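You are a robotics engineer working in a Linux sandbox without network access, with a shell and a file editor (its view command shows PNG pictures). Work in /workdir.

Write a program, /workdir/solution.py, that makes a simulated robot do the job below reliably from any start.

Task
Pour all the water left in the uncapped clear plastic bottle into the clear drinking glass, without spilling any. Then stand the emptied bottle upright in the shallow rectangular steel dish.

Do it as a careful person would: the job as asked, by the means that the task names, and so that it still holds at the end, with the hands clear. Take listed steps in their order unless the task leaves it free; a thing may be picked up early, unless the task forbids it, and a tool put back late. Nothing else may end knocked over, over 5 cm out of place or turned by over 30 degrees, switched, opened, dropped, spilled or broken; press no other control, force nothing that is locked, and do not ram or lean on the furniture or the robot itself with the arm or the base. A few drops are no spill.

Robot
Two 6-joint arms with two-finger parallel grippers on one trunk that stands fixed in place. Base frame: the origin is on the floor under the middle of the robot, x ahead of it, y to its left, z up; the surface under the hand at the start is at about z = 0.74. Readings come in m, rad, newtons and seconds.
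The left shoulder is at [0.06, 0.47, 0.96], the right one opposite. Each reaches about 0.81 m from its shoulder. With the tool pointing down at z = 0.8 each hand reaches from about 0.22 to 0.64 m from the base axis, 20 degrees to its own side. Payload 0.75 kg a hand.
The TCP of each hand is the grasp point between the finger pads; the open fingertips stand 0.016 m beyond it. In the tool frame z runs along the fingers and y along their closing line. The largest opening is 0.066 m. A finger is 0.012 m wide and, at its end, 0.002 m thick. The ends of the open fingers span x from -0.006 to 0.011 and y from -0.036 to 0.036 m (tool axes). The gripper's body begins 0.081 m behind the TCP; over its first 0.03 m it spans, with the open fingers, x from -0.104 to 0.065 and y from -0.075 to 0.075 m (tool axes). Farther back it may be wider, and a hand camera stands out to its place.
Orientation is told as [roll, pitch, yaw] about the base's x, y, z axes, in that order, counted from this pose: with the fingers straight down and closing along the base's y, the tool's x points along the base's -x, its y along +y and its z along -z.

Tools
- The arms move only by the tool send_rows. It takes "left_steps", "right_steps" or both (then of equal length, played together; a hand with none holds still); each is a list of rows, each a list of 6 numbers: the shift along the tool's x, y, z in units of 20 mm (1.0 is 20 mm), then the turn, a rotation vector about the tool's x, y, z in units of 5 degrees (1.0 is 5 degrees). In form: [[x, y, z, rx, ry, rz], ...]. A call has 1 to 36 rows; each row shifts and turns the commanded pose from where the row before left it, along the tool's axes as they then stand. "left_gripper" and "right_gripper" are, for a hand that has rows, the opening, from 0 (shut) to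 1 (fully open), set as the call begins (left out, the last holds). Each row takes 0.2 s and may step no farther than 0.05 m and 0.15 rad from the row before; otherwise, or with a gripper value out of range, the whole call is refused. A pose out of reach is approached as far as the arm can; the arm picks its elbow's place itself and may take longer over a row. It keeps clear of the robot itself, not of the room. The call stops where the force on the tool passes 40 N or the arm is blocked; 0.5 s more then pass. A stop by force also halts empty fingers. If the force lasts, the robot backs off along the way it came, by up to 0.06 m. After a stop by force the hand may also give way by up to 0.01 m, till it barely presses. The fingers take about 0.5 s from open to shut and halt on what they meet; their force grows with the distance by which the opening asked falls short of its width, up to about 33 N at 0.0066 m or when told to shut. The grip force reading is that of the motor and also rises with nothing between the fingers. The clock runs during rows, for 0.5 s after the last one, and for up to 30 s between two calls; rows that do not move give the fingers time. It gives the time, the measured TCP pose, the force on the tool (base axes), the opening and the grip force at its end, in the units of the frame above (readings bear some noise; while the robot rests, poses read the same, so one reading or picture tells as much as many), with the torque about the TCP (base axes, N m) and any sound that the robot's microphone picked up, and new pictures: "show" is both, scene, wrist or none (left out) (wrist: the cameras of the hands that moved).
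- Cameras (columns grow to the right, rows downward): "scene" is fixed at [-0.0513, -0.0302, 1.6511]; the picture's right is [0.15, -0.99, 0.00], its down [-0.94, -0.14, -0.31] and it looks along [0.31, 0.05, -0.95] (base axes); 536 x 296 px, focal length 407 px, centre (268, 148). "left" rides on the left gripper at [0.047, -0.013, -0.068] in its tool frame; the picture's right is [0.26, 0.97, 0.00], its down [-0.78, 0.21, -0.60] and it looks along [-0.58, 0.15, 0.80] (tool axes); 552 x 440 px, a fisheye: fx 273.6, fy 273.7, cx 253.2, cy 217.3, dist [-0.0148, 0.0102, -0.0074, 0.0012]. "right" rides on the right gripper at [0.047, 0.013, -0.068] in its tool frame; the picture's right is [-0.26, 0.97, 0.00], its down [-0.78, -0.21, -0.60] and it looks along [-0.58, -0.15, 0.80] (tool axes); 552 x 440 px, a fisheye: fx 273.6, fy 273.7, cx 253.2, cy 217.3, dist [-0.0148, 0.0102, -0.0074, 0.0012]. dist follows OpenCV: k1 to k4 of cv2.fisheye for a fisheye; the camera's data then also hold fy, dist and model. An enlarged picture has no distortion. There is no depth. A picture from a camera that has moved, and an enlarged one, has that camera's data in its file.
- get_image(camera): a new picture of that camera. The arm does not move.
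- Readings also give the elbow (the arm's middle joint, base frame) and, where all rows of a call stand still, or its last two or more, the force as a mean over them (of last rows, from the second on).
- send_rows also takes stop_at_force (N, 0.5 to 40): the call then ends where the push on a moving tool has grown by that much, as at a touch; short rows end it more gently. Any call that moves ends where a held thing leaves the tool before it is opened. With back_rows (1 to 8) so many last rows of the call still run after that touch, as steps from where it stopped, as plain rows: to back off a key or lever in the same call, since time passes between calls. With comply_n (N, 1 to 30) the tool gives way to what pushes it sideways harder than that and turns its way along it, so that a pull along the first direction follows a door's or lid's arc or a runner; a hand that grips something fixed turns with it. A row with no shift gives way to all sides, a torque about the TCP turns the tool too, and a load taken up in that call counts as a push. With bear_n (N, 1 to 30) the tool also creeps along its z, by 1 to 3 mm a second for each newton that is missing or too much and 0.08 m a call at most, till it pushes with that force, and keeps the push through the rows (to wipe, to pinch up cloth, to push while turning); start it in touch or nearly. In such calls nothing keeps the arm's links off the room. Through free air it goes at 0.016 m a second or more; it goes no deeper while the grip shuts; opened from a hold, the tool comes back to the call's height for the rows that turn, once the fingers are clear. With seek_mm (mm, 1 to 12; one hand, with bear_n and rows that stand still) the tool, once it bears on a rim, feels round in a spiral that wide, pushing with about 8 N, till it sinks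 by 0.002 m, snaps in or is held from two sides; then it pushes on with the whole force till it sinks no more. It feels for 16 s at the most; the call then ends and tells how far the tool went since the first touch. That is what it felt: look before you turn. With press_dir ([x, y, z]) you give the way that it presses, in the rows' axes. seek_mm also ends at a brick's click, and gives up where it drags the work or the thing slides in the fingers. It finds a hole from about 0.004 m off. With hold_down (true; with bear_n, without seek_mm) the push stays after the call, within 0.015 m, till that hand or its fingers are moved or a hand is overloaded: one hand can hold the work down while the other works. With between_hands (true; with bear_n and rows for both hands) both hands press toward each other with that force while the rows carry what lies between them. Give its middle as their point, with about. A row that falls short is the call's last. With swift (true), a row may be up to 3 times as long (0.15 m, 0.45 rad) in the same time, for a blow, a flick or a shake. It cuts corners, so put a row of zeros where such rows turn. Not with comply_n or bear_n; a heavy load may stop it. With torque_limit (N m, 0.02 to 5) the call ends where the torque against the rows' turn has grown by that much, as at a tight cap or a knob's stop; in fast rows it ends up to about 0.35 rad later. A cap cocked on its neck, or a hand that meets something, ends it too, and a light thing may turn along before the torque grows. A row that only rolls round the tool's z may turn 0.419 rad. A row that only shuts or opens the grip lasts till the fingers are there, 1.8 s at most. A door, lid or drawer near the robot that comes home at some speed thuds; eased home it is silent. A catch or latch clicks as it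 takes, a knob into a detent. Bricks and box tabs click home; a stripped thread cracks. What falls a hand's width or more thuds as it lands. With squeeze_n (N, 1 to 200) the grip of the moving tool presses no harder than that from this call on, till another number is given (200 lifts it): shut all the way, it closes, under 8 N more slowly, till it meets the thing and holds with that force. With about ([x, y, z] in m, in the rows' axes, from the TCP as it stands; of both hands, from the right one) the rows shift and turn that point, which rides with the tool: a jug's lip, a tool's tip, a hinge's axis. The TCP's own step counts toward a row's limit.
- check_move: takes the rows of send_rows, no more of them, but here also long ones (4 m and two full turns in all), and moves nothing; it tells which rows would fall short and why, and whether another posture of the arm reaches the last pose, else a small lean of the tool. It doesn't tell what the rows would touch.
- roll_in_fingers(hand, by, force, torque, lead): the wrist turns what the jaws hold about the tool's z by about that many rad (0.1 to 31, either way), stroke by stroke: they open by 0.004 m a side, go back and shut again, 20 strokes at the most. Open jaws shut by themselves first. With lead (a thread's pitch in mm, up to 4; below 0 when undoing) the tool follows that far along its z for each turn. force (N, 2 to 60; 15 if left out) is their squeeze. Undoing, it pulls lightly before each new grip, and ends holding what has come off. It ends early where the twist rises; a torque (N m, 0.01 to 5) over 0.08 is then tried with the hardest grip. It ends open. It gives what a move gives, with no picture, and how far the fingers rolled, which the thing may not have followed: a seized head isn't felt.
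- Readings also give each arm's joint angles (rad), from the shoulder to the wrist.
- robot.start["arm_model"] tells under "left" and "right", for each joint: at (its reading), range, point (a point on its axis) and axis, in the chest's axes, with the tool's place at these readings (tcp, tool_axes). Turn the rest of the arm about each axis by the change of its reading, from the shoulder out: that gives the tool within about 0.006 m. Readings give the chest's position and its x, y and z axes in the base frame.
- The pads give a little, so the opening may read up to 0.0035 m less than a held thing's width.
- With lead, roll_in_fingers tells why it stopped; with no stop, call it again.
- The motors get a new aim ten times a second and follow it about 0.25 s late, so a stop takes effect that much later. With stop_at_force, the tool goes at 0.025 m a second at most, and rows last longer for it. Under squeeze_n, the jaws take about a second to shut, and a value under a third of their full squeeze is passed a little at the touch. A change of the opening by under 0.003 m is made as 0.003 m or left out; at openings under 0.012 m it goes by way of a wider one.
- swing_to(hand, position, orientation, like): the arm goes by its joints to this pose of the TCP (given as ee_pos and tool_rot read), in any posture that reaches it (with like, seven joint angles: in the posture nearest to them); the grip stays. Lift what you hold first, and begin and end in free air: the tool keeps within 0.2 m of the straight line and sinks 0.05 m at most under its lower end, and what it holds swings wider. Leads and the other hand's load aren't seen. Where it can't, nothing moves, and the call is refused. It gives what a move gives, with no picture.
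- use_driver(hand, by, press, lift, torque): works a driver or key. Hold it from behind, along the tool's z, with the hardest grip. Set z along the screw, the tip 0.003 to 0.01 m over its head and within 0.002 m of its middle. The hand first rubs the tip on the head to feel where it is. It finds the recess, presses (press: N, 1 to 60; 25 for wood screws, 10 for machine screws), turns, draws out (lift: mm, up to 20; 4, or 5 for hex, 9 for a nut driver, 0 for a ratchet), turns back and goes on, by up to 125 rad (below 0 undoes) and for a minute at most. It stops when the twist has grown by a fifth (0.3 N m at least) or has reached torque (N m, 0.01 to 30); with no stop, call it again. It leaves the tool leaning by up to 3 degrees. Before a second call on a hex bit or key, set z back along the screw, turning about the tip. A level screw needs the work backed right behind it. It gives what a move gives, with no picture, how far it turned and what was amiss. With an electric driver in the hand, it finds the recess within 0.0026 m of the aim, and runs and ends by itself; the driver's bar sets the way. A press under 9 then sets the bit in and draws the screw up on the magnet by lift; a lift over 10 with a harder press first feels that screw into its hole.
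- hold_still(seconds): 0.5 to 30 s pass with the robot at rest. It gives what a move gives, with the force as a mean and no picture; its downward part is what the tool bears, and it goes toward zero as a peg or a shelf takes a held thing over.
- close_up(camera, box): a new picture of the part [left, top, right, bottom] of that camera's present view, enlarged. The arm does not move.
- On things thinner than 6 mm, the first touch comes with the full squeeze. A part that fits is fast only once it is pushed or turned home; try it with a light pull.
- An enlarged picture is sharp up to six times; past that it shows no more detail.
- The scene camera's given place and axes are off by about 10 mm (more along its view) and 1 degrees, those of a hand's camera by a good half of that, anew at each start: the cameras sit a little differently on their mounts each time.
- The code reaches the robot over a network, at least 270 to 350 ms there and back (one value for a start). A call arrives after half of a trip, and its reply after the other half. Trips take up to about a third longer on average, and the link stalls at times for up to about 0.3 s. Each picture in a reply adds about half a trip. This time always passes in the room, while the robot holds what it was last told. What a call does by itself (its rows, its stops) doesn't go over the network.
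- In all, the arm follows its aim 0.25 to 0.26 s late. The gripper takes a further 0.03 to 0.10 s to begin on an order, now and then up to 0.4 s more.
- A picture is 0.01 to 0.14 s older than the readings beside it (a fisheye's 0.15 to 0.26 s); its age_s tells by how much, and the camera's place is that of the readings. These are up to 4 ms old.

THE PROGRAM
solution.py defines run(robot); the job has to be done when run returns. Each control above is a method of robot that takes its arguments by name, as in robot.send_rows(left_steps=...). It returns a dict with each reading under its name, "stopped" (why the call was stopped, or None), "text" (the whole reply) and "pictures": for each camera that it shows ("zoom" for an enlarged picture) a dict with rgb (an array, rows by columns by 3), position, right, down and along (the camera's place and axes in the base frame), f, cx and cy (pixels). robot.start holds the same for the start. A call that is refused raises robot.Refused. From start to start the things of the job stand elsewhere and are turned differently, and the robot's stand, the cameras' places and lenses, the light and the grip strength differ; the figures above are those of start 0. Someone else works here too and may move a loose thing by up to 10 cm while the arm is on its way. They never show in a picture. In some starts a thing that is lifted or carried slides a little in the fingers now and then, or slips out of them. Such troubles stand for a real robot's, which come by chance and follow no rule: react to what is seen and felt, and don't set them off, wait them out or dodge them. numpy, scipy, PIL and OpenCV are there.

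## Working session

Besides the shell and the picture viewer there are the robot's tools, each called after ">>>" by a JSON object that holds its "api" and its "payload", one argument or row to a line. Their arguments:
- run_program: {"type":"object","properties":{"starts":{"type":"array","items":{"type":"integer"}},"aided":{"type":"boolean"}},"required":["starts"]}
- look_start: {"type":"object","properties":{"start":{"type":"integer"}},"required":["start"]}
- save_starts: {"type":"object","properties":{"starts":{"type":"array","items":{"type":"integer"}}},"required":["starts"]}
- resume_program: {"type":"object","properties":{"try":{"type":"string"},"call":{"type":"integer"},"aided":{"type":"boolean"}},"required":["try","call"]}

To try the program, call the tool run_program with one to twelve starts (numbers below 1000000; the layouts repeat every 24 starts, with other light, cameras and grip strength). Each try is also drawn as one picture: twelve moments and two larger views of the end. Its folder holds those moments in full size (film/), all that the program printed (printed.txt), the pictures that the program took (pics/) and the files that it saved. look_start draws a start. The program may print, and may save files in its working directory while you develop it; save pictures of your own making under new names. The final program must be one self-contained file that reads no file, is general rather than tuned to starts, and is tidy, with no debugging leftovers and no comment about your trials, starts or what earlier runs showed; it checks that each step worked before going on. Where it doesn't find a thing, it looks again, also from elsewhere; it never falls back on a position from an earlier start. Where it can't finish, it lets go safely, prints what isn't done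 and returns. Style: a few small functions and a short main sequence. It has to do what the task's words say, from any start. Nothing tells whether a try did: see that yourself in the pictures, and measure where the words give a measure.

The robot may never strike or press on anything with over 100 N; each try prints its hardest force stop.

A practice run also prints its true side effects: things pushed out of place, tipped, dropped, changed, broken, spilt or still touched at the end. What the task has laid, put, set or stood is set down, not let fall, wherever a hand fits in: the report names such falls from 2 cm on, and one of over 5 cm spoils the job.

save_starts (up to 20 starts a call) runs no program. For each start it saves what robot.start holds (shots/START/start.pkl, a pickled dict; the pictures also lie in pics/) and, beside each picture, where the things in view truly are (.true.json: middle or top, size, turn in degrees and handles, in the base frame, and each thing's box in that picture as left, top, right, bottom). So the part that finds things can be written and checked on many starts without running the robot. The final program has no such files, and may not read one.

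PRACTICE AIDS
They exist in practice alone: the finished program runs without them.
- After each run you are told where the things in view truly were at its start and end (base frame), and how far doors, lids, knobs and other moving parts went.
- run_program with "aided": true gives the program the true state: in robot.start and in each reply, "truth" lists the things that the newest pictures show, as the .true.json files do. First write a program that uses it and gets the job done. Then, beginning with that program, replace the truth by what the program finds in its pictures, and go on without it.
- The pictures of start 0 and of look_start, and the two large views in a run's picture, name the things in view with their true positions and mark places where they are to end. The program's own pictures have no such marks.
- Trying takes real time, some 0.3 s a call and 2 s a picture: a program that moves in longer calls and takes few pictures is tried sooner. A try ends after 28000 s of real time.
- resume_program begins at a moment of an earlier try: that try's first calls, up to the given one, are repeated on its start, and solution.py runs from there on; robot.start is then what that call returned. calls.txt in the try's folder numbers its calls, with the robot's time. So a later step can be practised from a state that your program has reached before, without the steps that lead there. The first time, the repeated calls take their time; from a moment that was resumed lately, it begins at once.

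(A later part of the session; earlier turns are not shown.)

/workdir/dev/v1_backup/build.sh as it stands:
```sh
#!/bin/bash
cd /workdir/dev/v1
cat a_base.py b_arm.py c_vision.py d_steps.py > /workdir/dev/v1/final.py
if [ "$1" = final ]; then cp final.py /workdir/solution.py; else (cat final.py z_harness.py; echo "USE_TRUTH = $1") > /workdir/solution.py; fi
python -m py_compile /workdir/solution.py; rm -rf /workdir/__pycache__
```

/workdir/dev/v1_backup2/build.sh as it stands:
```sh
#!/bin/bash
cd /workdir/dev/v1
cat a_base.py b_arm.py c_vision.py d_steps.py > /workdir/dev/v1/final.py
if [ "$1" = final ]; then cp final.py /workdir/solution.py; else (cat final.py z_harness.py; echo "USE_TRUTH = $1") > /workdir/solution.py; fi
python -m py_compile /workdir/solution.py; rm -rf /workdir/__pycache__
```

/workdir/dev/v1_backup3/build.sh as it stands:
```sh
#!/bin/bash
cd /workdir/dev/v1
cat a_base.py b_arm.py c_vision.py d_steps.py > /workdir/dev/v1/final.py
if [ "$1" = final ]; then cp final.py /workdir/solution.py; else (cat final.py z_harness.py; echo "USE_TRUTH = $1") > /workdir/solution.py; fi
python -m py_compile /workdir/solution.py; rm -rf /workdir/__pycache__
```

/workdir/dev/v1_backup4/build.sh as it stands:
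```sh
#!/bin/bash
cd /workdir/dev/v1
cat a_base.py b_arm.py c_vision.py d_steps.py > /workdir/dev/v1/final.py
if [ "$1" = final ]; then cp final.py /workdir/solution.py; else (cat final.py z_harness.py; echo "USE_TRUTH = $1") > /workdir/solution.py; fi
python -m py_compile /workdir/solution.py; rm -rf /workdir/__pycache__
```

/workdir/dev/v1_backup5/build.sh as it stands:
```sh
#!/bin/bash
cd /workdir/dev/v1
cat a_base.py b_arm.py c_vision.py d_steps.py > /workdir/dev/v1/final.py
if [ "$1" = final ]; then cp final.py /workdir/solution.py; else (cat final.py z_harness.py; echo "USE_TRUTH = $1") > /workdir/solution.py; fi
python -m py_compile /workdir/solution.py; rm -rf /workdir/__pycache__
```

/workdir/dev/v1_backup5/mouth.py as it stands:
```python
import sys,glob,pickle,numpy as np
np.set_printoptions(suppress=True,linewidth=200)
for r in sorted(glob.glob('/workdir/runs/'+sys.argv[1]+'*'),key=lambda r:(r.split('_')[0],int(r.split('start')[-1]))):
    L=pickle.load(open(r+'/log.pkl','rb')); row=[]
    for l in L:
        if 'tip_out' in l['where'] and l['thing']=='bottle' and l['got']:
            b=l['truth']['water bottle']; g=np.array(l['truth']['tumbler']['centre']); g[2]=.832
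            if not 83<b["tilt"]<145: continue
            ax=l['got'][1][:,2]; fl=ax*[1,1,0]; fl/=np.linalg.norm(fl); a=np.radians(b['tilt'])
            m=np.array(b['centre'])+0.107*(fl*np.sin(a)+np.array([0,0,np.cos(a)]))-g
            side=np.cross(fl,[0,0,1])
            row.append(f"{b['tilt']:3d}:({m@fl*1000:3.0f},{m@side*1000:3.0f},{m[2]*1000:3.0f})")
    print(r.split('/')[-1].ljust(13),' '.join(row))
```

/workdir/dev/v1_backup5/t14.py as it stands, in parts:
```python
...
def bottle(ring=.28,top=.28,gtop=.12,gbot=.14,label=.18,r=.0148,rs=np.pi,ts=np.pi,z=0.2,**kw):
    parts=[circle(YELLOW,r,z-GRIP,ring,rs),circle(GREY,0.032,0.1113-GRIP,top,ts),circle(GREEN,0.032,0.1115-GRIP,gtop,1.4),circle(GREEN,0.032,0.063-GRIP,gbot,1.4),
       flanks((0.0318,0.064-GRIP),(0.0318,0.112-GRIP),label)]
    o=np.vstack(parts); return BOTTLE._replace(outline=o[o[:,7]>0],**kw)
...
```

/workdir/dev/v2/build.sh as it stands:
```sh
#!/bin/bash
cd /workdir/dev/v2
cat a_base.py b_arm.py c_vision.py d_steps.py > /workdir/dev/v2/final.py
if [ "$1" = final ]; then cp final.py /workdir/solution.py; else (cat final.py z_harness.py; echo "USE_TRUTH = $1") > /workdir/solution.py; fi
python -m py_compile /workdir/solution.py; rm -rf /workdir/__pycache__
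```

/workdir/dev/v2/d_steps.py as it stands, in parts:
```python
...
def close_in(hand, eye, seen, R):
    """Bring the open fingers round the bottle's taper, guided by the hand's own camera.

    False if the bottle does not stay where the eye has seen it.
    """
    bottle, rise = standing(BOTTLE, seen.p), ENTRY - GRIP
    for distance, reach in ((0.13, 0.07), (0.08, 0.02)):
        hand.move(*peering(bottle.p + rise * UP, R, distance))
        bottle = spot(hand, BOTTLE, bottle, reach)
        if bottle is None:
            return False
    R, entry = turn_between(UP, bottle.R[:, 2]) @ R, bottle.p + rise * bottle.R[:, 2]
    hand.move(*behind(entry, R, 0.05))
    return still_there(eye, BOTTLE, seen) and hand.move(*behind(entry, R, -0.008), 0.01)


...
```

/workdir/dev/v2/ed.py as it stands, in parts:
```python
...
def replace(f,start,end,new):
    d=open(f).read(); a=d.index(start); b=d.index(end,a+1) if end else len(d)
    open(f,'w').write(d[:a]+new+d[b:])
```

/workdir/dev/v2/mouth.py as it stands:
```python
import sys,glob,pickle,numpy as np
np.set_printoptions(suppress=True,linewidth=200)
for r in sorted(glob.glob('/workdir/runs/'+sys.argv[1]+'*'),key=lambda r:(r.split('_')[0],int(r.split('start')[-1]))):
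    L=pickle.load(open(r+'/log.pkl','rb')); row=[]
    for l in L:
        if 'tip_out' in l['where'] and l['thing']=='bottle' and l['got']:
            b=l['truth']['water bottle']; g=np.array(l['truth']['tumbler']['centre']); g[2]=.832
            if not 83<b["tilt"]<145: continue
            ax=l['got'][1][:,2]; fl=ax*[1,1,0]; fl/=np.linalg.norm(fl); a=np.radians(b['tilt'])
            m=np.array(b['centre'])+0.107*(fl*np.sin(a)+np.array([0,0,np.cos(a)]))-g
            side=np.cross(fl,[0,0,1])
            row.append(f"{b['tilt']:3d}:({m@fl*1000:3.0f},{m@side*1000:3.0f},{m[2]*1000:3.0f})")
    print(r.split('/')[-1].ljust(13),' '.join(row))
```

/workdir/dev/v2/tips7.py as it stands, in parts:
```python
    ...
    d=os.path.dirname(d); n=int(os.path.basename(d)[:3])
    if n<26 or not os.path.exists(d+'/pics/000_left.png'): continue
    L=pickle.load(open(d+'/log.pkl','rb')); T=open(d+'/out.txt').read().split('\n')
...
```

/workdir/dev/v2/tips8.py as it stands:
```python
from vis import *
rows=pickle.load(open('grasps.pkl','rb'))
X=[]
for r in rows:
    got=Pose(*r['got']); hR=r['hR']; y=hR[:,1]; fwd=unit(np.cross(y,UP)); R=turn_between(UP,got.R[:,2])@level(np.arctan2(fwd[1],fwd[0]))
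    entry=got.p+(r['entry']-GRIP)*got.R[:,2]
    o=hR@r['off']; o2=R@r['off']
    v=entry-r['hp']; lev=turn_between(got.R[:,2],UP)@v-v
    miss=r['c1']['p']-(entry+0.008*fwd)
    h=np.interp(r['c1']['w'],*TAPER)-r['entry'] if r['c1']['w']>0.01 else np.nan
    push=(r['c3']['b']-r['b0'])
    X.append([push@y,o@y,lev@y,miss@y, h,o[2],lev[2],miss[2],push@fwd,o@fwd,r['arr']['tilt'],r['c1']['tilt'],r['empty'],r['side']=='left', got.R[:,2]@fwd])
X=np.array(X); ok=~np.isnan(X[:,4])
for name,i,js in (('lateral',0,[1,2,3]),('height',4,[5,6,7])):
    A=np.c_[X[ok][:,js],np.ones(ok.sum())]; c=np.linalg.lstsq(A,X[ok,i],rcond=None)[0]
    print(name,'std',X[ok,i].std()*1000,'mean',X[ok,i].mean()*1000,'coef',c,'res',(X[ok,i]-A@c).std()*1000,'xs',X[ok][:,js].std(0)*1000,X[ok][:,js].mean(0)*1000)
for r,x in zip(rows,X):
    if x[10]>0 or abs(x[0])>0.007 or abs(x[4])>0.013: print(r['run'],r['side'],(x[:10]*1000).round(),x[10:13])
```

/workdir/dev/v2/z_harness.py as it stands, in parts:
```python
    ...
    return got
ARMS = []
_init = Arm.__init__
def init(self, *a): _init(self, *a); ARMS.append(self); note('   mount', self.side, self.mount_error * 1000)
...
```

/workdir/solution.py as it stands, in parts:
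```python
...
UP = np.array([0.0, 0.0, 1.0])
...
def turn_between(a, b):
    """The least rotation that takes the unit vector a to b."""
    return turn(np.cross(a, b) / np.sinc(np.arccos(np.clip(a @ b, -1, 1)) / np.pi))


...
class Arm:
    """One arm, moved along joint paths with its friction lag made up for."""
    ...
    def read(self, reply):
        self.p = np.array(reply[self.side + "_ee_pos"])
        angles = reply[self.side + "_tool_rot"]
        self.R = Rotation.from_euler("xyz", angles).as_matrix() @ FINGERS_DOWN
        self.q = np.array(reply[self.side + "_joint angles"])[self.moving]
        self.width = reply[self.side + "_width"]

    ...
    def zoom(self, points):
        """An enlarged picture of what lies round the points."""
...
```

View /workdir/dev/w.png

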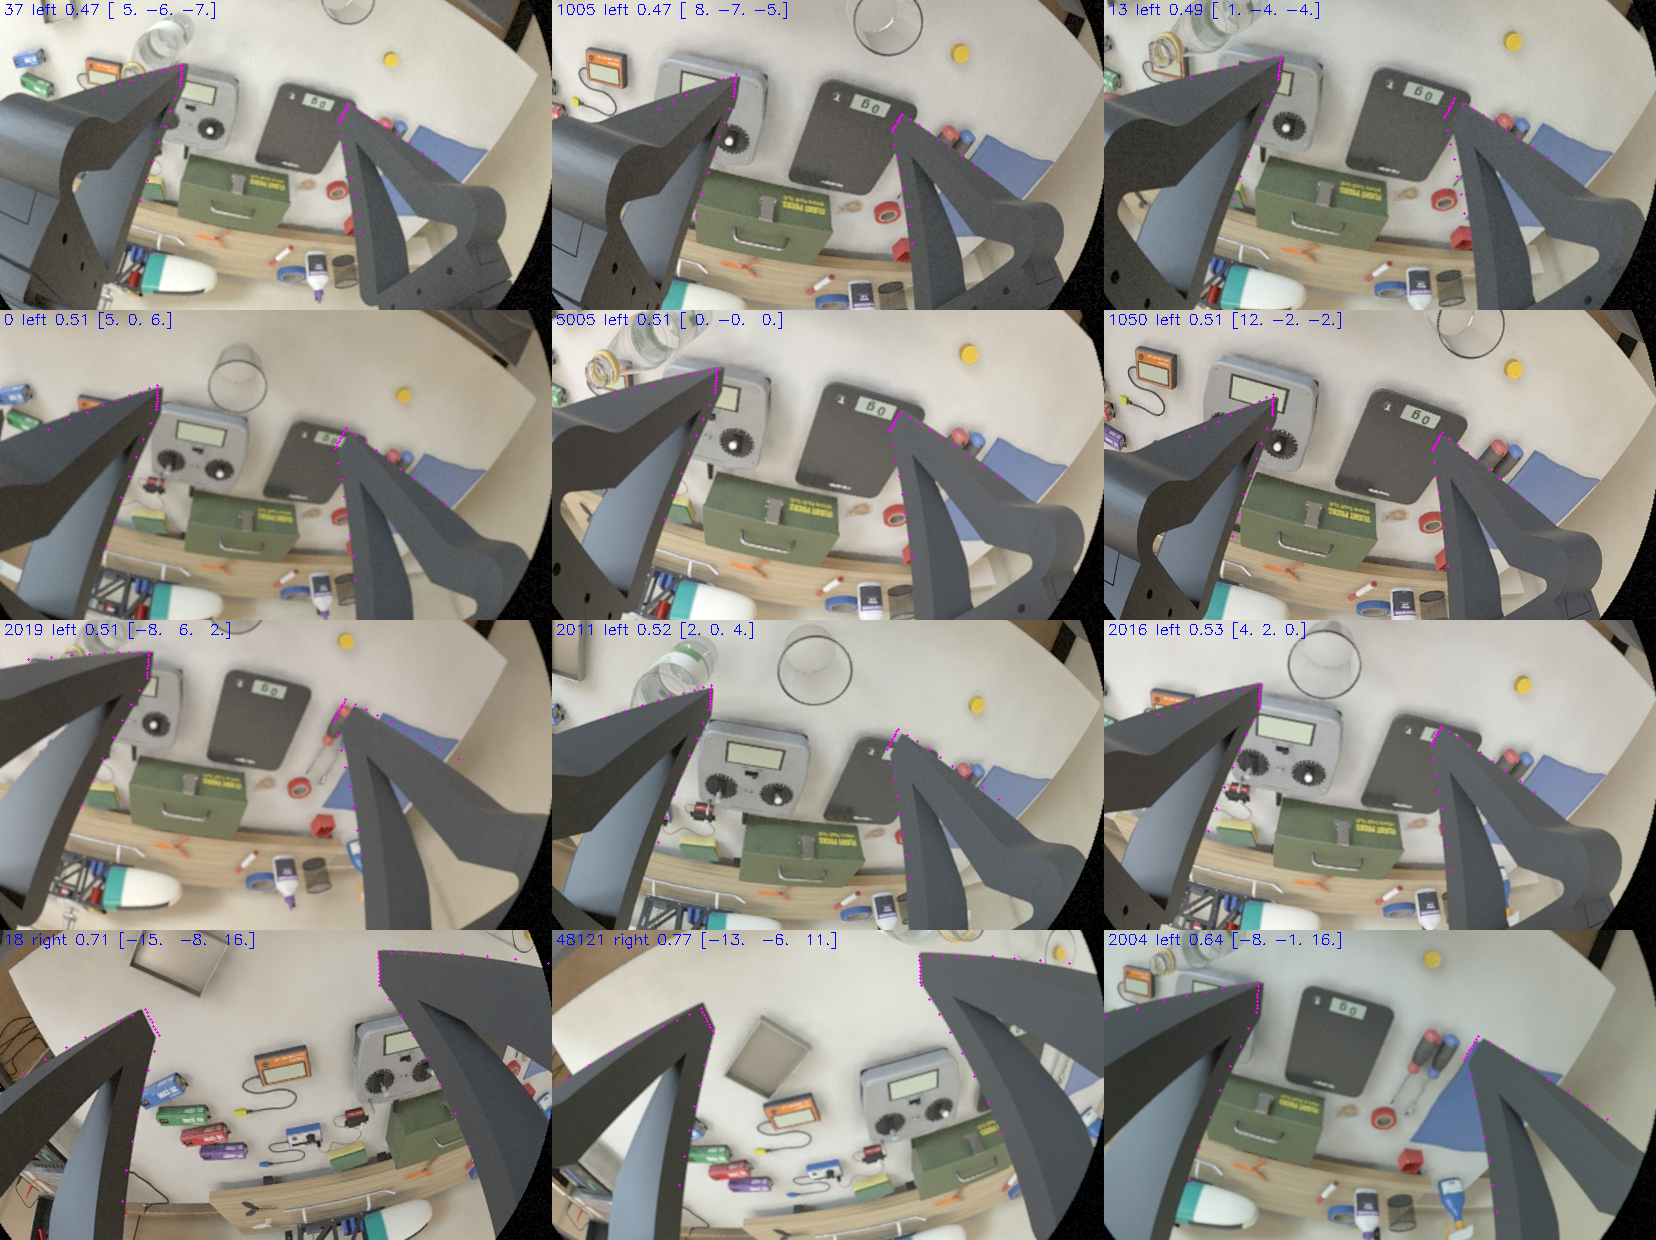

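```bash
cd /workdir/dev/v2; ./build.sh False; tail -3 /workdir/solution.py
```

```text
    except Exception: note(traceback.format_exc()); builtins.print(traceback.format_exc()[-150:])
    finally: pickle.dump(LOG, open('log.pkl', 'wb')); pickle.dump(CALLS, open('calls.pkl', 'wb'))
USE_TRUTH = False
```

>>> {"api": "run_program", "payload": {
  "starts": [48121,18,2004,1025,1098,718233],
  "aided": true
}}

```text
start 48121: the program ran to its end; ended at 288 s after 157 calls; force stops 0; side effects: none; picture: runs/043_start48121/film.png
truly, at the start (base frame, m): water bottle middle [0.285, 0.097, 0.846], turned -37.0 degrees; tumbler middle [0.365, 0.346, 0.786], turned -41.0 degrees; steel parts dish top [0.464, -0.115, 0.742], turned -53.0 degrees; steel parts dish middle [0.464, -0.115, 0.75], turned -53.0 degrees; elevator stick middle [0.632, 0.053, 0.81], turned to 0.0 degrees (shut 0.0, open 26.0); cell checker middle [0.58, -0.11, 0.749], turned -90.0 degrees; throttle stick middle [0.618, 0.147, 0.806], turned to -26.0 degrees (shut -26.0, open 26.0); radio transmitter middle [0.634, 0.1, 0.768], turned -90.0 degrees; aileron gimbal middle [0.632, 0.053, 0.777], turned to 0.0 degrees (shut 0.0, open 26.0)
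truly, at the end (base frame, m): water bottle middle [0.464, -0.117, 0.849], turned -79.0 degrees; tumbler middle [0.365, 0.346, 0.786], turned -41.0 degrees; steel parts dish top [0.464, -0.115, 0.742], turned -53.0 degrees; steel parts dish middle [0.464, -0.115, 0.75], turned -53.0 degrees; throttle stick middle [0.618, 0.147, 0.806], turned to -26.0 degrees (shut -26.0, open 26.0); transmitter power switch middle [0.592, 0.105, 0.79], slid to 0.0 (shut 0.0, open 0.01); elevator stick middle [0.632, 0.053, 0.81], turned to 0.0 degrees (shut 0.0, open 26.0); checker step key middle [0.562, -0.138, 0.759], slid to -0.0 (shut 0.0, open 0.002); cell checker middle [0.58, -0.11, 0.749], turned -90.0 degrees; rudder gimbal middle [0.632, 0.147, 0.777], turned to 0.0 degrees (shut 0.0, open 26.0); radio transmitter middle [0.634, 0.1, 0.768], turned -90.0 degrees; aileron gimbal middle [0.632, 0.053, 0.777], turned to 0.0 degrees (shut 0.0, open 26.0); motor hold switch middle [0.678, 0.034, 0.804], turned to 18.0 degrees (shut -18.0, open 18.0); kitchen scale tare button middle [0.529, 0.285, 0.759], slid to -0.0 (shut 0.0, open 0.002); checker lead middle [0.649, -0.15, 0.743]; three-cell battery pack middle [0.578, -0.346, 0.754], turned -76.0 degrees
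truly, parts that move: elevator stick turns from 0 (shut) to 26 (open) degrees: 0 at the start, 0 to 0 on the way, 0 at the end; throttle stick turns from -26 (shut) to 26 (open) degrees: -26 at the start, -26 to -26 on the way, -26 at the end; aileron gimbal turns from 0 (shut) to 26 (open) degrees: 0 at the start, 0 to 0 on the way, 0 at the end; kitchen scale tare button slides from 0 (shut) to 2 (open) mm: -0 at the start, -0 to -0 on the way, -0 at the end; rudder gimbal turns from 0 (shut) to 26 (open) degrees: 0 at the start, 0 to 0 on the way, 0 at the end; steel box latch turns from 0 (shut) to 110 (open) degrees: -0 at the start, -0 to -0 on the way, -0 at the end; steel box lid turns from 0 (shut) to 100 (open) degrees: -0 at the start, -0 to -0 on the way, -0 at the end; tester knob turns from -120 (shut) to 120 (open) degrees: 0 at the start, 0 to 0 on the way, 0 at the end

start 18: the program ran to its end; ended at 243 s after 129 calls; force stops 0; side effects: none; picture: runs/043_start18/film.png
truly, at the start (base frame, m): water bottle middle [0.236, 0.021, 0.846], turned 80.0 degrees; tumbler middle [0.317, 0.312, 0.786], turned -164.0 degrees; steel parts dish top [0.299, -0.213, 0.742], turned 46.0 degrees; steel parts dish middle [0.299, -0.213, 0.75], turned 46.0 degrees; throttle stick middle [0.568, 0.147, 0.806], turned to -26.0 degrees (shut -26.0, open 26.0); cell checker middle [0.53, -0.11, 0.749], turned -90.0 degrees; kitchen scale tare button middle [0.479, 0.285, 0.759], slid to -0.0 (shut 0.0, open 0.002); elevator stick middle [0.582, 0.053, 0.81], turned to 0.0 degrees (shut 0.0, open 26.0); rudder gimbal middle [0.582, 0.147, 0.777], turned to 0.0 degrees (shut 0.0, open 26.0); radio transmitter middle [0.584, 0.1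, 0.768], turned -90.0 degrees
truly, at the end (base frame, m): water bottle middle [0.298, -0.213, 0.849], turned 129.0 degrees; tumbler middle [0.317, 0.312, 0.786], turned -164.0 degrees; steel parts dish top [0.299, -0.213, 0.742], turned 46.0 degrees; steel parts dish middle [0.299, -0.213, 0.75], turned 46.0 degrees; cell checker middle [0.53, -0.11, 0.749], turned -90.0 degrees
truly, parts that move: throttle stick turns from -26 (shut) to 26 (open) degrees: -26 at the start, -26 to -26 on the way, -26 at the end; kitchen scale tare button slides from 0 (shut) to 2 (open) mm: -0 at the start, -0 to -0 on the way, -0 at the end; elevator stick turns from 0 (shut) to 26 (open) degrees: 0 at the start, 0 to 0 on the way, 0 at the end; rudder gimbal turns from 0 (shut) to 26 (open) degrees: 0 at the start, 0 to 0 on the way, 0 at the end; steel box latch turns from 0 (shut) to 110 (open) degrees: -0 at the start, -0 to -0 on the way, -0 at the end; transmitter power switch slides from 0 (shut) to 10 (open) mm: 0 at the start, 0 to 0 on the way, 0 at the end; aileron gimbal turns from 0 (shut) to 26 (open) degrees: 0 at the start, 0 to 0 on the way, 0 at the end; motor hold switch turns from -18 (shut) to 18 (open) degrees: 18 at the start, 18 to 18 on the way, 18 at the end

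start 2004: the program ran to its end; ended at 301 s after 166 calls; force stops 0; side effects: none; picture: runs/043_start2004/film.png
truly, at the start (base frame, m): water bottle middle [0.402, 0.102, 0.846], turned 32.0 degrees; tumbler middle [0.276, 0.354, 0.786], turned 81.0 degrees; steel parts dish top [0.312, -0.212, 0.742], turned 64.0 degrees; steel parts dish middle [0.312, -0.212, 0.75], turned 64.0 degrees; checker step key middle [0.512, -0.138, 0.759], slid to -0.0 (shut 0.0, open 0.002); elevator stick middle [0.582, 0.053, 0.81], turned to 0.0 degrees (shut 0.0, open 26.0); cell checker middle [0.53, -0.11, 0.749], turned -90.0 degrees; aileron gimbal middle [0.582, 0.053, 0.777], turned to 0.0 degrees (shut 0.0, open 26.0); throttle stick middle [0.568, 0.147, 0.806], turned to -26.0 degrees (shut -26.0, open 26.0); radio transmitter middle [0.584, 0.1, 0.768], turned -90.0 degrees; kitchen scale tare button middle [0.479, 0.285, 0.759], slid to -0.0 (shut 0.0, open 0.002); lid middle [0.35, 0.45, 0.746], turned -90.0 degrees; rudder gimbal middle [0.582, 0.147, 0.777], turned to 0.0 degrees (shut 0.0, open 26.0); checker lead middle [0.599, -0.15, 0.743]
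truly, at the end (base frame, m): water bottle middle [0.315, -0.212, 0.849], turned 49.0 degrees; tumbler middle [0.276, 0.354, 0.786], turned 81.0 degrees; steel parts dish top [0.313, -0.212, 0.742], turned 64.0 degrees; steel parts dish middle [0.313, -0.212, 0.75], turned 64.0 degrees; checker step key middle [0.512, -0.138, 0.759], slid to -0.0 (shut 0.0, open 0.002); three-cell battery pack middle [0.528, -0.345, 0.754], turned -76.0 degrees; transmitter power switch middle [0.542, 0.105, 0.79], slid to 0.0 (shut 0.0, open 0.01); elevator stick middle [0.582, 0.053, 0.81], turned to 0.0 degrees (shut 0.0, open 26.0); cell checker middle [0.53, -0.11, 0.749], turned -90.0 degrees; throttle stick middle [0.568, 0.147, 0.806], turned to -26.0 degrees (shut -26.0, open 26.0); four-cell battery pack middle [0.6, -0.33, 0.754], turned -99.0 degrees; aileron gimbal middle [0.582, 0.053, 0.777], turned to 0.0 degrees (shut 0.0, open 26.0); radio transmitter middle [0.584, 0.1, 0.768], turned -90.0 degrees
truly, parts that move: checker step key slides from 0 (shut) to 2 (open) mm: -0 at the start, -0 to -0 on the way, -0 at the end; elevator stick turns from 0 (shut) to 26 (open) degrees: 0 at the start, 0 to 0 on the way, 0 at the end; aileron gimbal turns from 0 (shut) to 26 (open) degrees: 0 at the start, 0 to 0 on the way, 0 at the end; throttle stick turns from -26 (shut) to 26 (open) degrees: -26 at the start, -26 to -26 on the way, -26 at the end; kitchen scale tare button slides from 0 (shut) to 2 (open) mm: -0 at the start, -0 to -0 on the way, -0 at the end; rudder gimbal turns from 0 (shut) to 26 (open) degrees: 0 at the start, 0 to 0 on the way, 0 at the end; steel box latch turns from 0 (shut) to 110 (open) degrees: -0 at the start, -0 to -0 on the way, -0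 at the end; transmitter power switch slides from 0 (shut) to 10 (open) mm: 0 at the start, 0 to 0 on the way, 0 at the end

start 1025: the program ran to its end; ended at 332 s after 171 calls; force stops 0; side effects: none; picture: runs/043_start1025/film.png
truly, at the start (base frame, m): water bottle middle [0.256, 0.033, 0.846], turned -161.0 degrees; tumbler middle [0.333, 0.296, 0.786], turned 27.0 degrees; steel parts dish top [0.305, -0.235, 0.742], turned -104.0 degrees; kitchen scale tare button middle [0.479, 0.285, 0.759], slid to -0.0 (shut 0.0, open 0.002); throttle stick middle [0.568, 0.147, 0.806], turned to -26.0 degrees (shut -26.0, open 26.0); rudder gimbal middle [0.582, 0.147, 0.777], turned to 0.0 degrees (shut 0.0, open 26.0); elevator stick middle [0.582, 0.053, 0.81], turned to 0.0 degrees (shut 0.0, open 26.0); radio transmitter middle [0.584, 0.1, 0.768], turned -90.0 degrees; aileron gimbal middle [0.582, 0.053, 0.777], turned to 0.0 degrees (shut 0.0, open 26.0); kitchen scale middle [0.565, 0.34, 0.749], turned -90.0 degrees; steel parts dish middle [0.305, -0.235, 0.75], turned -104.0 degrees; lid middle [0.35, 0.45, 0.746], turned -90.0 degrees; steel box latch middle [0.695, 0.23, 0.817], turned to -0.0 degrees (shut 0.0, open 110.0); checker step key middle [0.512, -0.138, 0.759], slid to -0.0 (shut 0.0, open 0.002); cell checker middle [0.53, -0.11, 0.749], turned -90.0 degrees
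truly, at the end (base frame, m): water bottle middle [0.309, -0.235, 0.849], turned 180.0 degrees; tumbler middle [0.333, 0.296, 0.786], turned 27.0 degrees; steel parts dish top [0.305, -0.235, 0.742], turned -104.0 degrees; steel parts dish middle [0.305, -0.235, 0.75], turned -104.0 degrees; three-cell battery pack middle [0.528, -0.346, 0.754], turned -76.0 degrees; checker step key middle [0.512, -0.138, 0.759], slid to -0.0 (shut 0.0, open 0.002); elevator stick middle [0.582, 0.053, 0.81], turned to 0.0 degrees (shut 0.0, open 26.0); transmitter power switch middle [0.542, 0.105, 0.79], slid to 0.0 (shut 0.0, open 0.01); cell checker middle [0.53, -0.11, 0.749], turned -90.0 degrees; four-cell battery pack middle [0.6, -0.331, 0.754], turned -99.0 degrees
truly, parts that move: kitchen scale tare button slides from 0 (shut) to 2 (open) mm: -0 at the start, -0 to -0 on the way, -0 at the end; throttle stick turns from -26 (shut) to 26 (open) degrees: -26 at the start, -26 to -26 on the way, -26 at the end; rudder gimbal turns from 0 (shut) to 26 (open) degrees: 0 at the start, 0 to 0 on the way, 0 at the end; elevator stick turns from 0 (shut) to 26 (open) degrees: 0 at the start, 0 to 0 on the way, 0 at the end; aileron gimbal turns from 0 (shut) to 26 (open) degrees: 0 at the start, 0 to 0 on the way, 0 at the end; steel box latch turns from 0 (shut) to 110 (open) degrees: -0 at the start, -0 to -0 on the way, -0 at the end; checker step key slides from 0 (shut) to 2 (open) mm: -0 at the start, -0 to -0 on the way, -0 at the end; transmitter power switch slides from 0 (shut) to 10 (open) mm: 0 at the start, 0 to 0 on the way, 0 at the end

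start 1098: the program ran to its end; ended at 231 s after 124 calls; force stops 0; side effects: none; picture: runs/043_start1098/film.png
truly, at the start (base frame, m): water bottle middle [0.236, 0.021, 0.846], turned 79.0 degrees; tumbler middle [0.317, 0.312, 0.786], turned -164.0 degrees; steel parts dish top [0.299, -0.213, 0.742], turned 46.0 degrees; steel parts dish middle [0.299, -0.213, 0.75], turned 46.0 degrees; elevator stick middle [0.582, 0.053, 0.81], turned to 0.0 degrees (shut 0.0, open 26.0); cell checker middle [0.53, -0.11, 0.749], turned -90.0 degrees; aileron gimbal middle [0.582, 0.053, 0.777], turned to 0.0 degrees (shut 0.0, open 26.0); radio transmitter middle [0.584, 0.1, 0.768], turned -90.0 degrees; checker lead middle [0.599, -0.15, 0.743]; rudder gimbal middle [0.582, 0.147, 0.777], turned to 0.0 degrees (shut 0.0, open 26.0); kitchen scale tare button middle [0.479, 0.285, 0.759], slid to -0.0 (shut 0.0, open 0.002); checker plug middle [0.629, -0.206, 0.745], turned 175.0 degrees; three-cell battery pack middle [0.528, -0.346, 0.754], turned -76.0 degrees
truly, at the end (base frame, m): water bottle middle [0.301, -0.212, 0.849], turned 120.0 degrees; tumbler middle [0.317, 0.312, 0.786], turned -164.0 degrees; steel parts dish top [0.299, -0.213, 0.742], turned 46.0 degrees; steel parts dish middle [0.299, -0.213, 0.75], turned 46.0 degrees; cell checker middle [0.53, -0.11, 0.749], turned -90.0 degrees; three-cell battery pack middle [0.528, -0.346, 0.754], turned -76.0 degrees
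truly, parts that move: elevator stick turns from 0 (shut) to 26 (open) degrees: 0 at the start, 0 to 0 on the way, 0 at the end; aileron gimbal turns from 0 (shut) to 26 (open) degrees: 0 at the start, 0 to 0 on the way, 0 at the end; rudder gimbal turns from 0 (shut) to 26 (open) degrees: 0 at the start, 0 to 0 on the way, 0 at the end; kitchen scale tare button slides from 0 (shut) to 2 (open) mm: -0 at the start, -0 to -0 on the way, -0 at the end; steel box latch turns from 0 (shut) to 110 (open) degrees: -0 at the start, -0 to -0 on the way, -0 at the end; throttle stick turns from -26 (shut) to 26 (open) degrees: -26 at the start, -26 to -26 on the way, -26 at the end; transmitter power switch slides from 0 (shut) to 10 (open) mm: 0 at the start, 0 to 0 on the way, 0 at the end; motor hold switch turns from -18 (shut) to 18 (open) degrees: 18 at the start, 18 to 18 on the way, 18 at the end

start 718233: the program ran to its end; ended at 232 s after 123 calls; force stops 0; side effects: none; picture: runs/043_start718233/film.png
truly, at the start (base frame, m): water bottle middle [0.274, 0.013, 0.846], turned 156.0 degrees; tumbler middle [0.405, 0.105, 0.786], turned 129.0 degrees; steel parts dish top [0.285, -0.162, 0.742], turned -104.0 degrees; steel parts dish middle [0.285, -0.162, 0.75], turned -104.0 degrees; kitchen scale tare button middle [0.529, 0.235, 0.759], slid to -0.0 (shut 0.0, open 0.002); cell checker middle [0.58, -0.16, 0.749], turned -90.0 degrees; elevator stick middle [0.632, 0.003, 0.81], turned to 0.0 degrees (shut 0.0, open 26.0); lid middle [0.4, 0.4, 0.746], turned -90.0 degrees; rudder gimbal middle [0.632, 0.097, 0.777], turned to 0.0 degrees (shut 0.0, open 26.0); radio transmitter middle [0.634, 0.05, 0.768], turned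 -90.0 degrees; aileron gimbal middle [0.632, 0.003, 0.777], turned to 0.0 degrees (shut 0.0, open 26.0); checker lead middle [0.649, -0.2, 0.743]
truly, at the end (base frame, m): water bottle middle [0.285, -0.159, 0.849], turned 153.0 degrees; tumbler middle [0.405, 0.105, 0.786], turned 129.0 degrees; steel parts dish top [0.285, -0.162, 0.742], turned -104.0 degrees; steel parts dish middle [0.285, -0.162, 0.75], turned -104.0 degrees; checker step key middle [0.562, -0.188, 0.759], slid to -0.0 (shut 0.0, open 0.002)
truly, parts that move: kitchen scale tare button slides from 0 (shut) to 2 (open) mm: -0 at the start, -0 to -0 on the way, -0 at the end; elevator stick turns from 0 (shut) to 26 (open) degrees: 0 at the start, 0 to 0 on the way, 0 at the end; rudder gimbal turns from 0 (shut) to 26 (open) degrees: 0 at the start, 0 to 0 on the way, 0 at the end; aileron gimbal turns from 0 (shut) to 26 (open) degrees: 0 at the start, 0 to 0 on the way, 0 at the end; checker step key slides from 0 (shut) to 2 (open) mm: -0 at the start, -0 to -0 on the way, -0 at the end; steel box latch turns from 0 (shut) to 110 (open) degrees: -0 at the start, -0 to -0 on the way, -0 at the end; steel box lid turns from 0 (shut) to 100 (open) degrees: -0 at the start, -0 to -0 on the way, -0 at the end; servo horn turns from -70 (shut) to 70 (open) degrees: 22 at the start, 22 to 22 on the way, 22 at the end
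```

```bash
cd /workdir/dev/v2; sed -i 's/if n<26 or/if n<int(sys.argv[1]) or/' tips7.py; python tips7.py 43; sed -i 's/if x\[10\]>0 or abs(x\[0\])>0.007 or abs(x\[4\])>0.013: print/print/' tips8.py; python tips8.py; python rep.py 043 2>&1 | tail -40; python mouth.py 043 2>&1 | tail -12
```

```text
9
lateral std 3.2298201510632634 mean -1.3102295173457132 coef [ 0.621 10.824  0.624 -0.003] res 2.6878946982542313 xs [3.266 0.126 0.868] [0.833 0.042 0.471]
height std 3.755605831739888 mean 0.5686274509803956 coef [ 0.101 -1.125  0.678  0.001] res 1.2507125078896633 xs [3.045 2.484 1.331] [-0.136  0.22  -0.094]
043_start1025 left [-5. -1.  0.  2.  7.  1. -4.  2. -1. -7.] [0. 0. 0.]
043_start1025 right [ 3.  4.  0.  0. -0.  3.  2. -0.  1. -2.] [0. 1. 1.]
043_start1098 left [-1. -3.  0.  1.  2. -4.  0. -0. -1. -4.] [0. 0. 0.]
043_start18 left [ 1. -2.  0.  1.  0. -2.  1.  2.  1. -9.] [0. 0. 0.]
043_start2004 left [ -8.   1.  -0.  -1.   2.   3.  -3.  -0.   0. -16.] [0. 3. 0.]
043_start2004 right [-2.  5.  0.  0.  0.  1.  1. -2.  0. -2.] [0. 1. 1.]
043_start48121 left [-2.  1.  0.  0.  4.  3. -2.  0. -0. -7.] [0. 1. 0.]
043_start48121 right [  3.   6.  -0.  -1.  -5.  -5.   3.  -2.   0. -14.] [0. 0. 1.]
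043_start718233 left [-1. -4.  0.  1. -5. -2.  4. -0.  1. -0.] [0. 1. 0.]
043_start18 end [-1.  0. 99.] 0 min [0.56, 0.73, 0.7] n 7 6 3 
      85.2 l clasp 38; 91.8 l clasp 57; 93.7 hang 108 t1 lift
043_start1025 end [ 4.  0. 99.] 0 min [0.55, 0.72, 0.66] n 7 6 3 
      85.1 l clasp 34; 92.2 l clasp 56; 94.1 hang 114 t1 lift; !!spot 30 stand_in_dish/pick_up/note_glass left glass None None off None; 262.1 r clasp 39; 268.9 r clasp 57; 270.9 hang 107 t1 lift
043_start1098 end [ 2.  1. 99.] 0 min [0.58, 0.72, 0.66] n 7 6 2 
      83.4 l clasp 38; 90.2 l clasp 57; 92.1 hang 106 t1 lift
043_start2004 end [ 2.  0. 99.] 0 min [0.52, 0.71, 0.68] n 7 6 2 
      80.8 l clasp 38; 87.4 l clasp 57; 89.2 hang 118 t0 lift; !!spot 29 stand_in_dish/pick_up/note_glass left glass None None off None; 239.3 r clasp 38; 245.7 r clasp 56; 247.5 hang 112 t1 lift
043_start48121 end [ 0. -2. 99.] 0 min [0.5, 0.74, 0.66] n 6 6 2 
      71.1 l clasp 36; 78.4 l clasp 56; 80.2 hang 116 t0 lift; !!spot 28 stand_in_dish/pick_up/note_glass left glass None None off None; 229.5 r clasp 41; 235.9 r clasp 57; 237.7 hang 105 t1 lift
043_start718233 end [ 0.  3. 99.] 0 min [0.6, 0.69, 0.59] n 7 6 3 
      76.8 l clasp 42; 83.4 l clasp 58; 85.3 hang 106 t0 lift; 174.5 hang 116 t11 tip; 198.4 hang 108 t2 lower_into
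043_start18    87:(-24,  4, 72) 117:(-17, -1, 53) 133:(-16, -1, 52)
043_start1025  87:(-24,  9, 71) 118:(-17, 12, 51) 134:(-14, 14, 49)
043_start1098  86:(-21, -2, 73) 118:(-19, -1, 57) 134:(-17, -1, 53)
043_start2004  87:(-21, 13, 73) 117:(-16, 13, 54) 133:(-13, 11, 55)
043_start48121  89:(-22, -6, 73) 117:(-12, -8, 59) 135:(-15, -6, 53)
043_start718233  84:(-29, -1, 67) 116:(-17,  7, 55) 131:(-12,  1, 52)
```

```bash
cd /workdir/dev/v2; cat mouth.py; for n in 032 033 041; do python mouth.py $n; done; grep -n "tip_out\|bring_over/find" /workdir/runs/043_start2004/out.txt | cut -c1-190 | head -30
```

```text
import sys,glob,pickle,numpy as np
np.set_printoptions(suppress=True,linewidth=200)
for r in sorted(glob.glob('/workdir/runs/'+sys.argv[1]+'*'),key=lambda r:(r.split('_')[0],int(r.split('start')[-1]))):
    L=pickle.load(open(r+'/log.pkl','rb')); row=[]
    for l in L:
        if 'tip_out' in l['where'] and l['thing']=='bottle' and l['got']:
            b=l['truth']['water bottle']; g=np.array(l['truth']['tumbler']['centre']); g[2]=.832
            if not 83<b["tilt"]<145: continue
            ax=l['got'][1][:,2]; fl=ax*[1,1,0]; fl/=np.linalg.norm(fl); a=np.radians(b['tilt'])
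            m=np.array(b['centre'])+0.107*(fl*np.sin(a)+np.array([0,0,np.cos(a)]))-g
            side=np.cross(fl,[0,0,1])
            row.append(f"{b['tilt']:3d}:({m@fl*1000:3.0f},{m@side*1000:3.0f},{m[2]*1000:3.0f})")
    print(r.split('/')[-1].ljust(13),' '.join(row))
032_start2005  87:(-22, -3, 82) 119:(-18, -0, 59) 133:(-14, -2, 58)
032_start2006  89:(-19, -4, 64) 118:(-11, -7, 45) 133:( -8, -2, 40)
032_start2008  90:(-22, -4, 76) 121:(-16, -6, 56) 130:(  1,-18, 58)
032_start2009  87:(-17,  4, 80) 119:(-10,  7, 63) 133:( -9,  4, 61)
032_start2010  87:(-21,  2, 75) 116:( -7,-18, 60) 135:(-16, -9, 58)
032_start2011  90:(-14, -8, 78) 121:(-11, -7, 60) 135:( -9, -8, 61)
033_start2012  86:(-24, -1, 72) 116:(-15, -3, 54) 132:(-12, -0, 50)
033_start2013  89:(-25,  5, 70) 118:( -9, -3, 52) 135:(-14, -1, 49)
033_start2014  85:(-17, -3, 74) 117:(-10, -4, 51) 132:(-12, -4, 47)
033_start2015  89:(-20,  1, 79) 120:(-15,  9, 57) 130:( -3, -6, 62)
033_start2016  88:(-25, -7, 75) 118:(-12, -9, 49) 134:(-10,  3, 53)
033_start2017  88:(-20, -7, 79) 119:(-15, -9, 57) 134:(-11,-15, 55)
033_start2018  89:(-18, -6, 75) 120:(-14,  4, 58) 130:(  0,-10, 61)
033_start2019  88:(-20,  1, 74) 119:(-17,  5, 53) 133:(-14, -5, 54)
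033_start2020  84:(-18,-10, 79) 117:(-12,-12, 60) 135:(-14, -4, 56)
033_start2021  88:(-21, -2, 73) 120:( -9,  7, 51) 134:(-11,  0, 52)
033_start2022  88:(-23,  6, 71) 119:(-17,  3, 53) 133:(-12, -1, 52)
033_start2023  89:(-21, -1, 73) 120:(-15, -1, 60) 133:( -9, -8, 58)
041_start5024  88:(-21, -3, 75) 119:(-17, -2, 61) 133:(-11, -6, 56)
041_start5029  86:(-23, -2, 73) 119:(-19,  4, 51) 132:(-12, -1, 51)
041_start5033  88:(-19,  4, 76) 120:(-16,  8, 52) 135:(-14, -4, 50)
041_start48121  87:(-25, -3, 73) 118:(-15,-10, 59) 134:(-12, -7, 59)
40: 104.1 r pour/bring_over/find/watch/swing       [0.295 0.077 1.167] w 0.066  [0.347, 0.366, 1.008] 1 0.901 
41:   spot 14 pour/bring_over/find right glass [0.282 0.35  0.83 ] [0.043 0.018 0.999] off [ 0.006 -0.004 -0.002] [0.87 0.46 0.46 0.87 0.76] 1.4s
42: 107.8 l pour/tip_out/tip                       [0.316 0.353 1.018] w 0.0572  [0.334, 0.359, 1.009] 2 0.901 
43: 112.4 l pour/tip_out/tip                       [0.4   0.36  0.955] w 0.0572  [0.422, 0.372, 0.951] 67 0.874 
44:   still 15 pour/tip_out glass 0.21 
45:   spot 16 pour/tip_out/measure right bottle [0.425 0.358 0.945] [-0.899 -0.081  0.431] off [ 0.011 -0.012 -0.01 ] [0.57 0.35 0.56 0.36 0.62] 1.8s
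46: 117.7 l pour/tip_out/tip                       [0.378 0.366 0.96 ] w 0.0572  [0.4, 0.377, 0.956] 67 0.878 
47: 119.1 l pour/tip_out/tip                       [0.379 0.365 0.962] w 0.0572  [0.402, 0.377, 0.958] 68 0.882 
48:   still 17 pour/tip_out glass 0.22 
49:   spot 18 pour/tip_out/measure right bottle [0.405 0.365 0.952] [-0.907 -0.079  0.413] off [ 0.013 -0.011 -0.01 ] [0.56 0.39 0.53 0.5  0.6 ] 2.1s
50: 124.2 l pour/tip_out/tip                       [0.377 0.364 0.958] w 0.0572  [0.4, 0.376, 0.954] 68 0.879 
51: 126.8 l pour/tip_out/tip                       [0.383 0.363 0.93 ] w 0.0572  [0.404, 0.376, 0.927] 78 0.866 
52:   still 19 pour/tip_out glass 0.21 
53:   spot 20 pour/tip_out/measure right bottle [0.407 0.363 0.919] [-0.962 -0.094  0.257] off [ 0.011 -0.012 -0.009] [0.59 0.58 0.58 0.29 0.6 ] 2.4s
54: 132.2 l pour/tip_out/tip                       [0.382 0.364 0.93 ] w 0.0572  [0.404, 0.377, 0.926] 78 0.865 
55: 135.4 l pour/tip_out/tip                       [0.382 0.365 0.903] w 0.0572  [0.403, 0.377, 0.899] 87 0.854 
56:   still 21 pour/tip_out glass 0.20 
57:   spot 22 pour/tip_out/measure right bottle [0.403 0.365 0.89 ] [-0.993 -0.076  0.092] off [ 0.01  -0.012 -0.009] [0.59 0.55 0.58 0.26 0.6 ] 2.3s
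58: 140.7 l pour/tip_out/tip                       [0.382 0.362 0.904] w 0.0572  [0.403, 0.374, 0.899] 86 0.854 
59: 146.2 l pour/tip_out/tip                       [0.368 0.362 0.937] w 0.0568  [0.386, 0.373, 0.935] 117 0.852 
60:   still 23 pour/tip_out glass 0.22 
61:   spot 24 pour/tip_out/measure right bottle [0.389 0.361 0.924] [-0.899 -0.051 -0.434] off [ 0.011 -0.012 -0.007] [0.54 0.3  0.5  0.47 0.56] 2.3s
62: 151.5 l pour/tip_out/tip                       [0.367 0.362 0.937] w 0.0568  [0.385, 0.373, 0.935] 117 0.852 
63: 154.9 l pour/tip_out/tip                       [0.35  0.359 0.961] w 0.0568  [0.368, 0.369, 0.96] 133 0.859 
64:   still 25 pour/tip_out glass 0.22 
65:   spot 26 pour/tip_out/measure right bottle [0.373 0.359 0.949] [-0.747 -0.031 -0.664] off [ 0.013 -0.01  -0.005] [0.51 0.29 0.28 0.29 0.52] 2.0s
66: 161.6 r pour/tip_out                           [0.295 0.08  1.163] w 0.066  [0.367, 0.369, 0.96] 133 0.859 
67: 162.7 l pour/tip_out/tip                       [0.349 0.359 0.957] w 0.0568  [0.366, 0.37, 0.956] 133 0.855 
68: 170.8 l pour/tip_out/tip                       [0.297 0.354 1.014] w 0.0568  [0.314, 0.359, 1.005] 2 0.897 
108: 263.3 l stand_in_dish/bring_over/find/watch/swing [0.311 0.026 1.13 ] w 0.066  [0.324, -0.279, 0.918] 6 0.808 
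```

```bash
cd /workdir/dev/v2; python - <<'E'
s=open('d_steps.py').read()
old='''    R, entry = turn_between(UP, bottle.R[:, 2]) @ R, bottle.p + rise * bottle.R[:, 2]
'''
new='''    to_level = turn_between(bottle.R[:, 2], UP)
    R, entry = to_level.T @ R, hand.p + to_level @ (bottle.p - hand.p) + rise * UP
'''
assert old in s
open('d_steps.py','w').write(s.replace(old,new))
s=open('z_harness.py').read()
s=s.replace("ARMS = []\n","_zoom = Arm.zoom\ndef zoom(self, points):\n    self.robot.pics[-1] = pic = _zoom(self, points); return pic\nArm.zoom = zoom\nARMS = []\n")
open('z_harness.py','w').write(s)
E
./build.sh final; awk 'length>100' /workdir/solution.py; wc -l /workdir/solution.py; python -m pyflakes /workdir/solution.py 2>&1 | head; grep -n "print\|open(\|pickle" /workdir/solution.py; cp /workdir/solution.py /workdir/dev/final_044.py; cat ends.py
```

```text
941 /workdir/solution.py
python3.13: No module named pyflakes
941:    print(f"Not done: {' and '.join(to_do.values())}, because {reason}.")
import sys,glob,cv2,numpy as np,re
runs=sorted(glob.glob('/workdir/runs/'+sys.argv[1]+'*'))
tiles=[]
def fitimg(f,w,h,txt):
    im=cv2.imread(f); s=min(w/im.shape[1],h/im.shape[0]); im=cv2.resize(im,None,fx=s,fy=s,interpolation=cv2.INTER_AREA)
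    im=im[::-1,::-1]
    t=np.zeros((h,w,3),np.uint8); t[:im.shape[0],:im.shape[1]]=im; cv2.putText(t,txt,(3,14),0,0.5,(0,255,255),1); return t
for r in runs:
    calls=[l.split()[-1] for l in open(r+'/calls.txt') if re.match(r'\d',l)]
    pics=sorted(glob.glob(r+'/pics/*zoom.png'))
    if 'hold_still' not in calls: continue
    k=len(calls)-1-calls[::-1].index('hold_still'); n=calls[:k].count('close_up')
    name=r.split('start')[-1]
    tiles.append(np.hstack([fitimg(pics[n-3],200,250,name+' glass'),fitimg(pics[n-1],250,250,'last tilt'),fitimg(pics[-2],200,250,'end')]))
while len(tiles)%3: tiles.append(np.zeros_like(tiles[0]))
cv2.imwrite('/workdir/dev/w.png',np.vstack([np.hstack(tiles[i:i+3]) for i in range(0,len(tiles),3)]))
```

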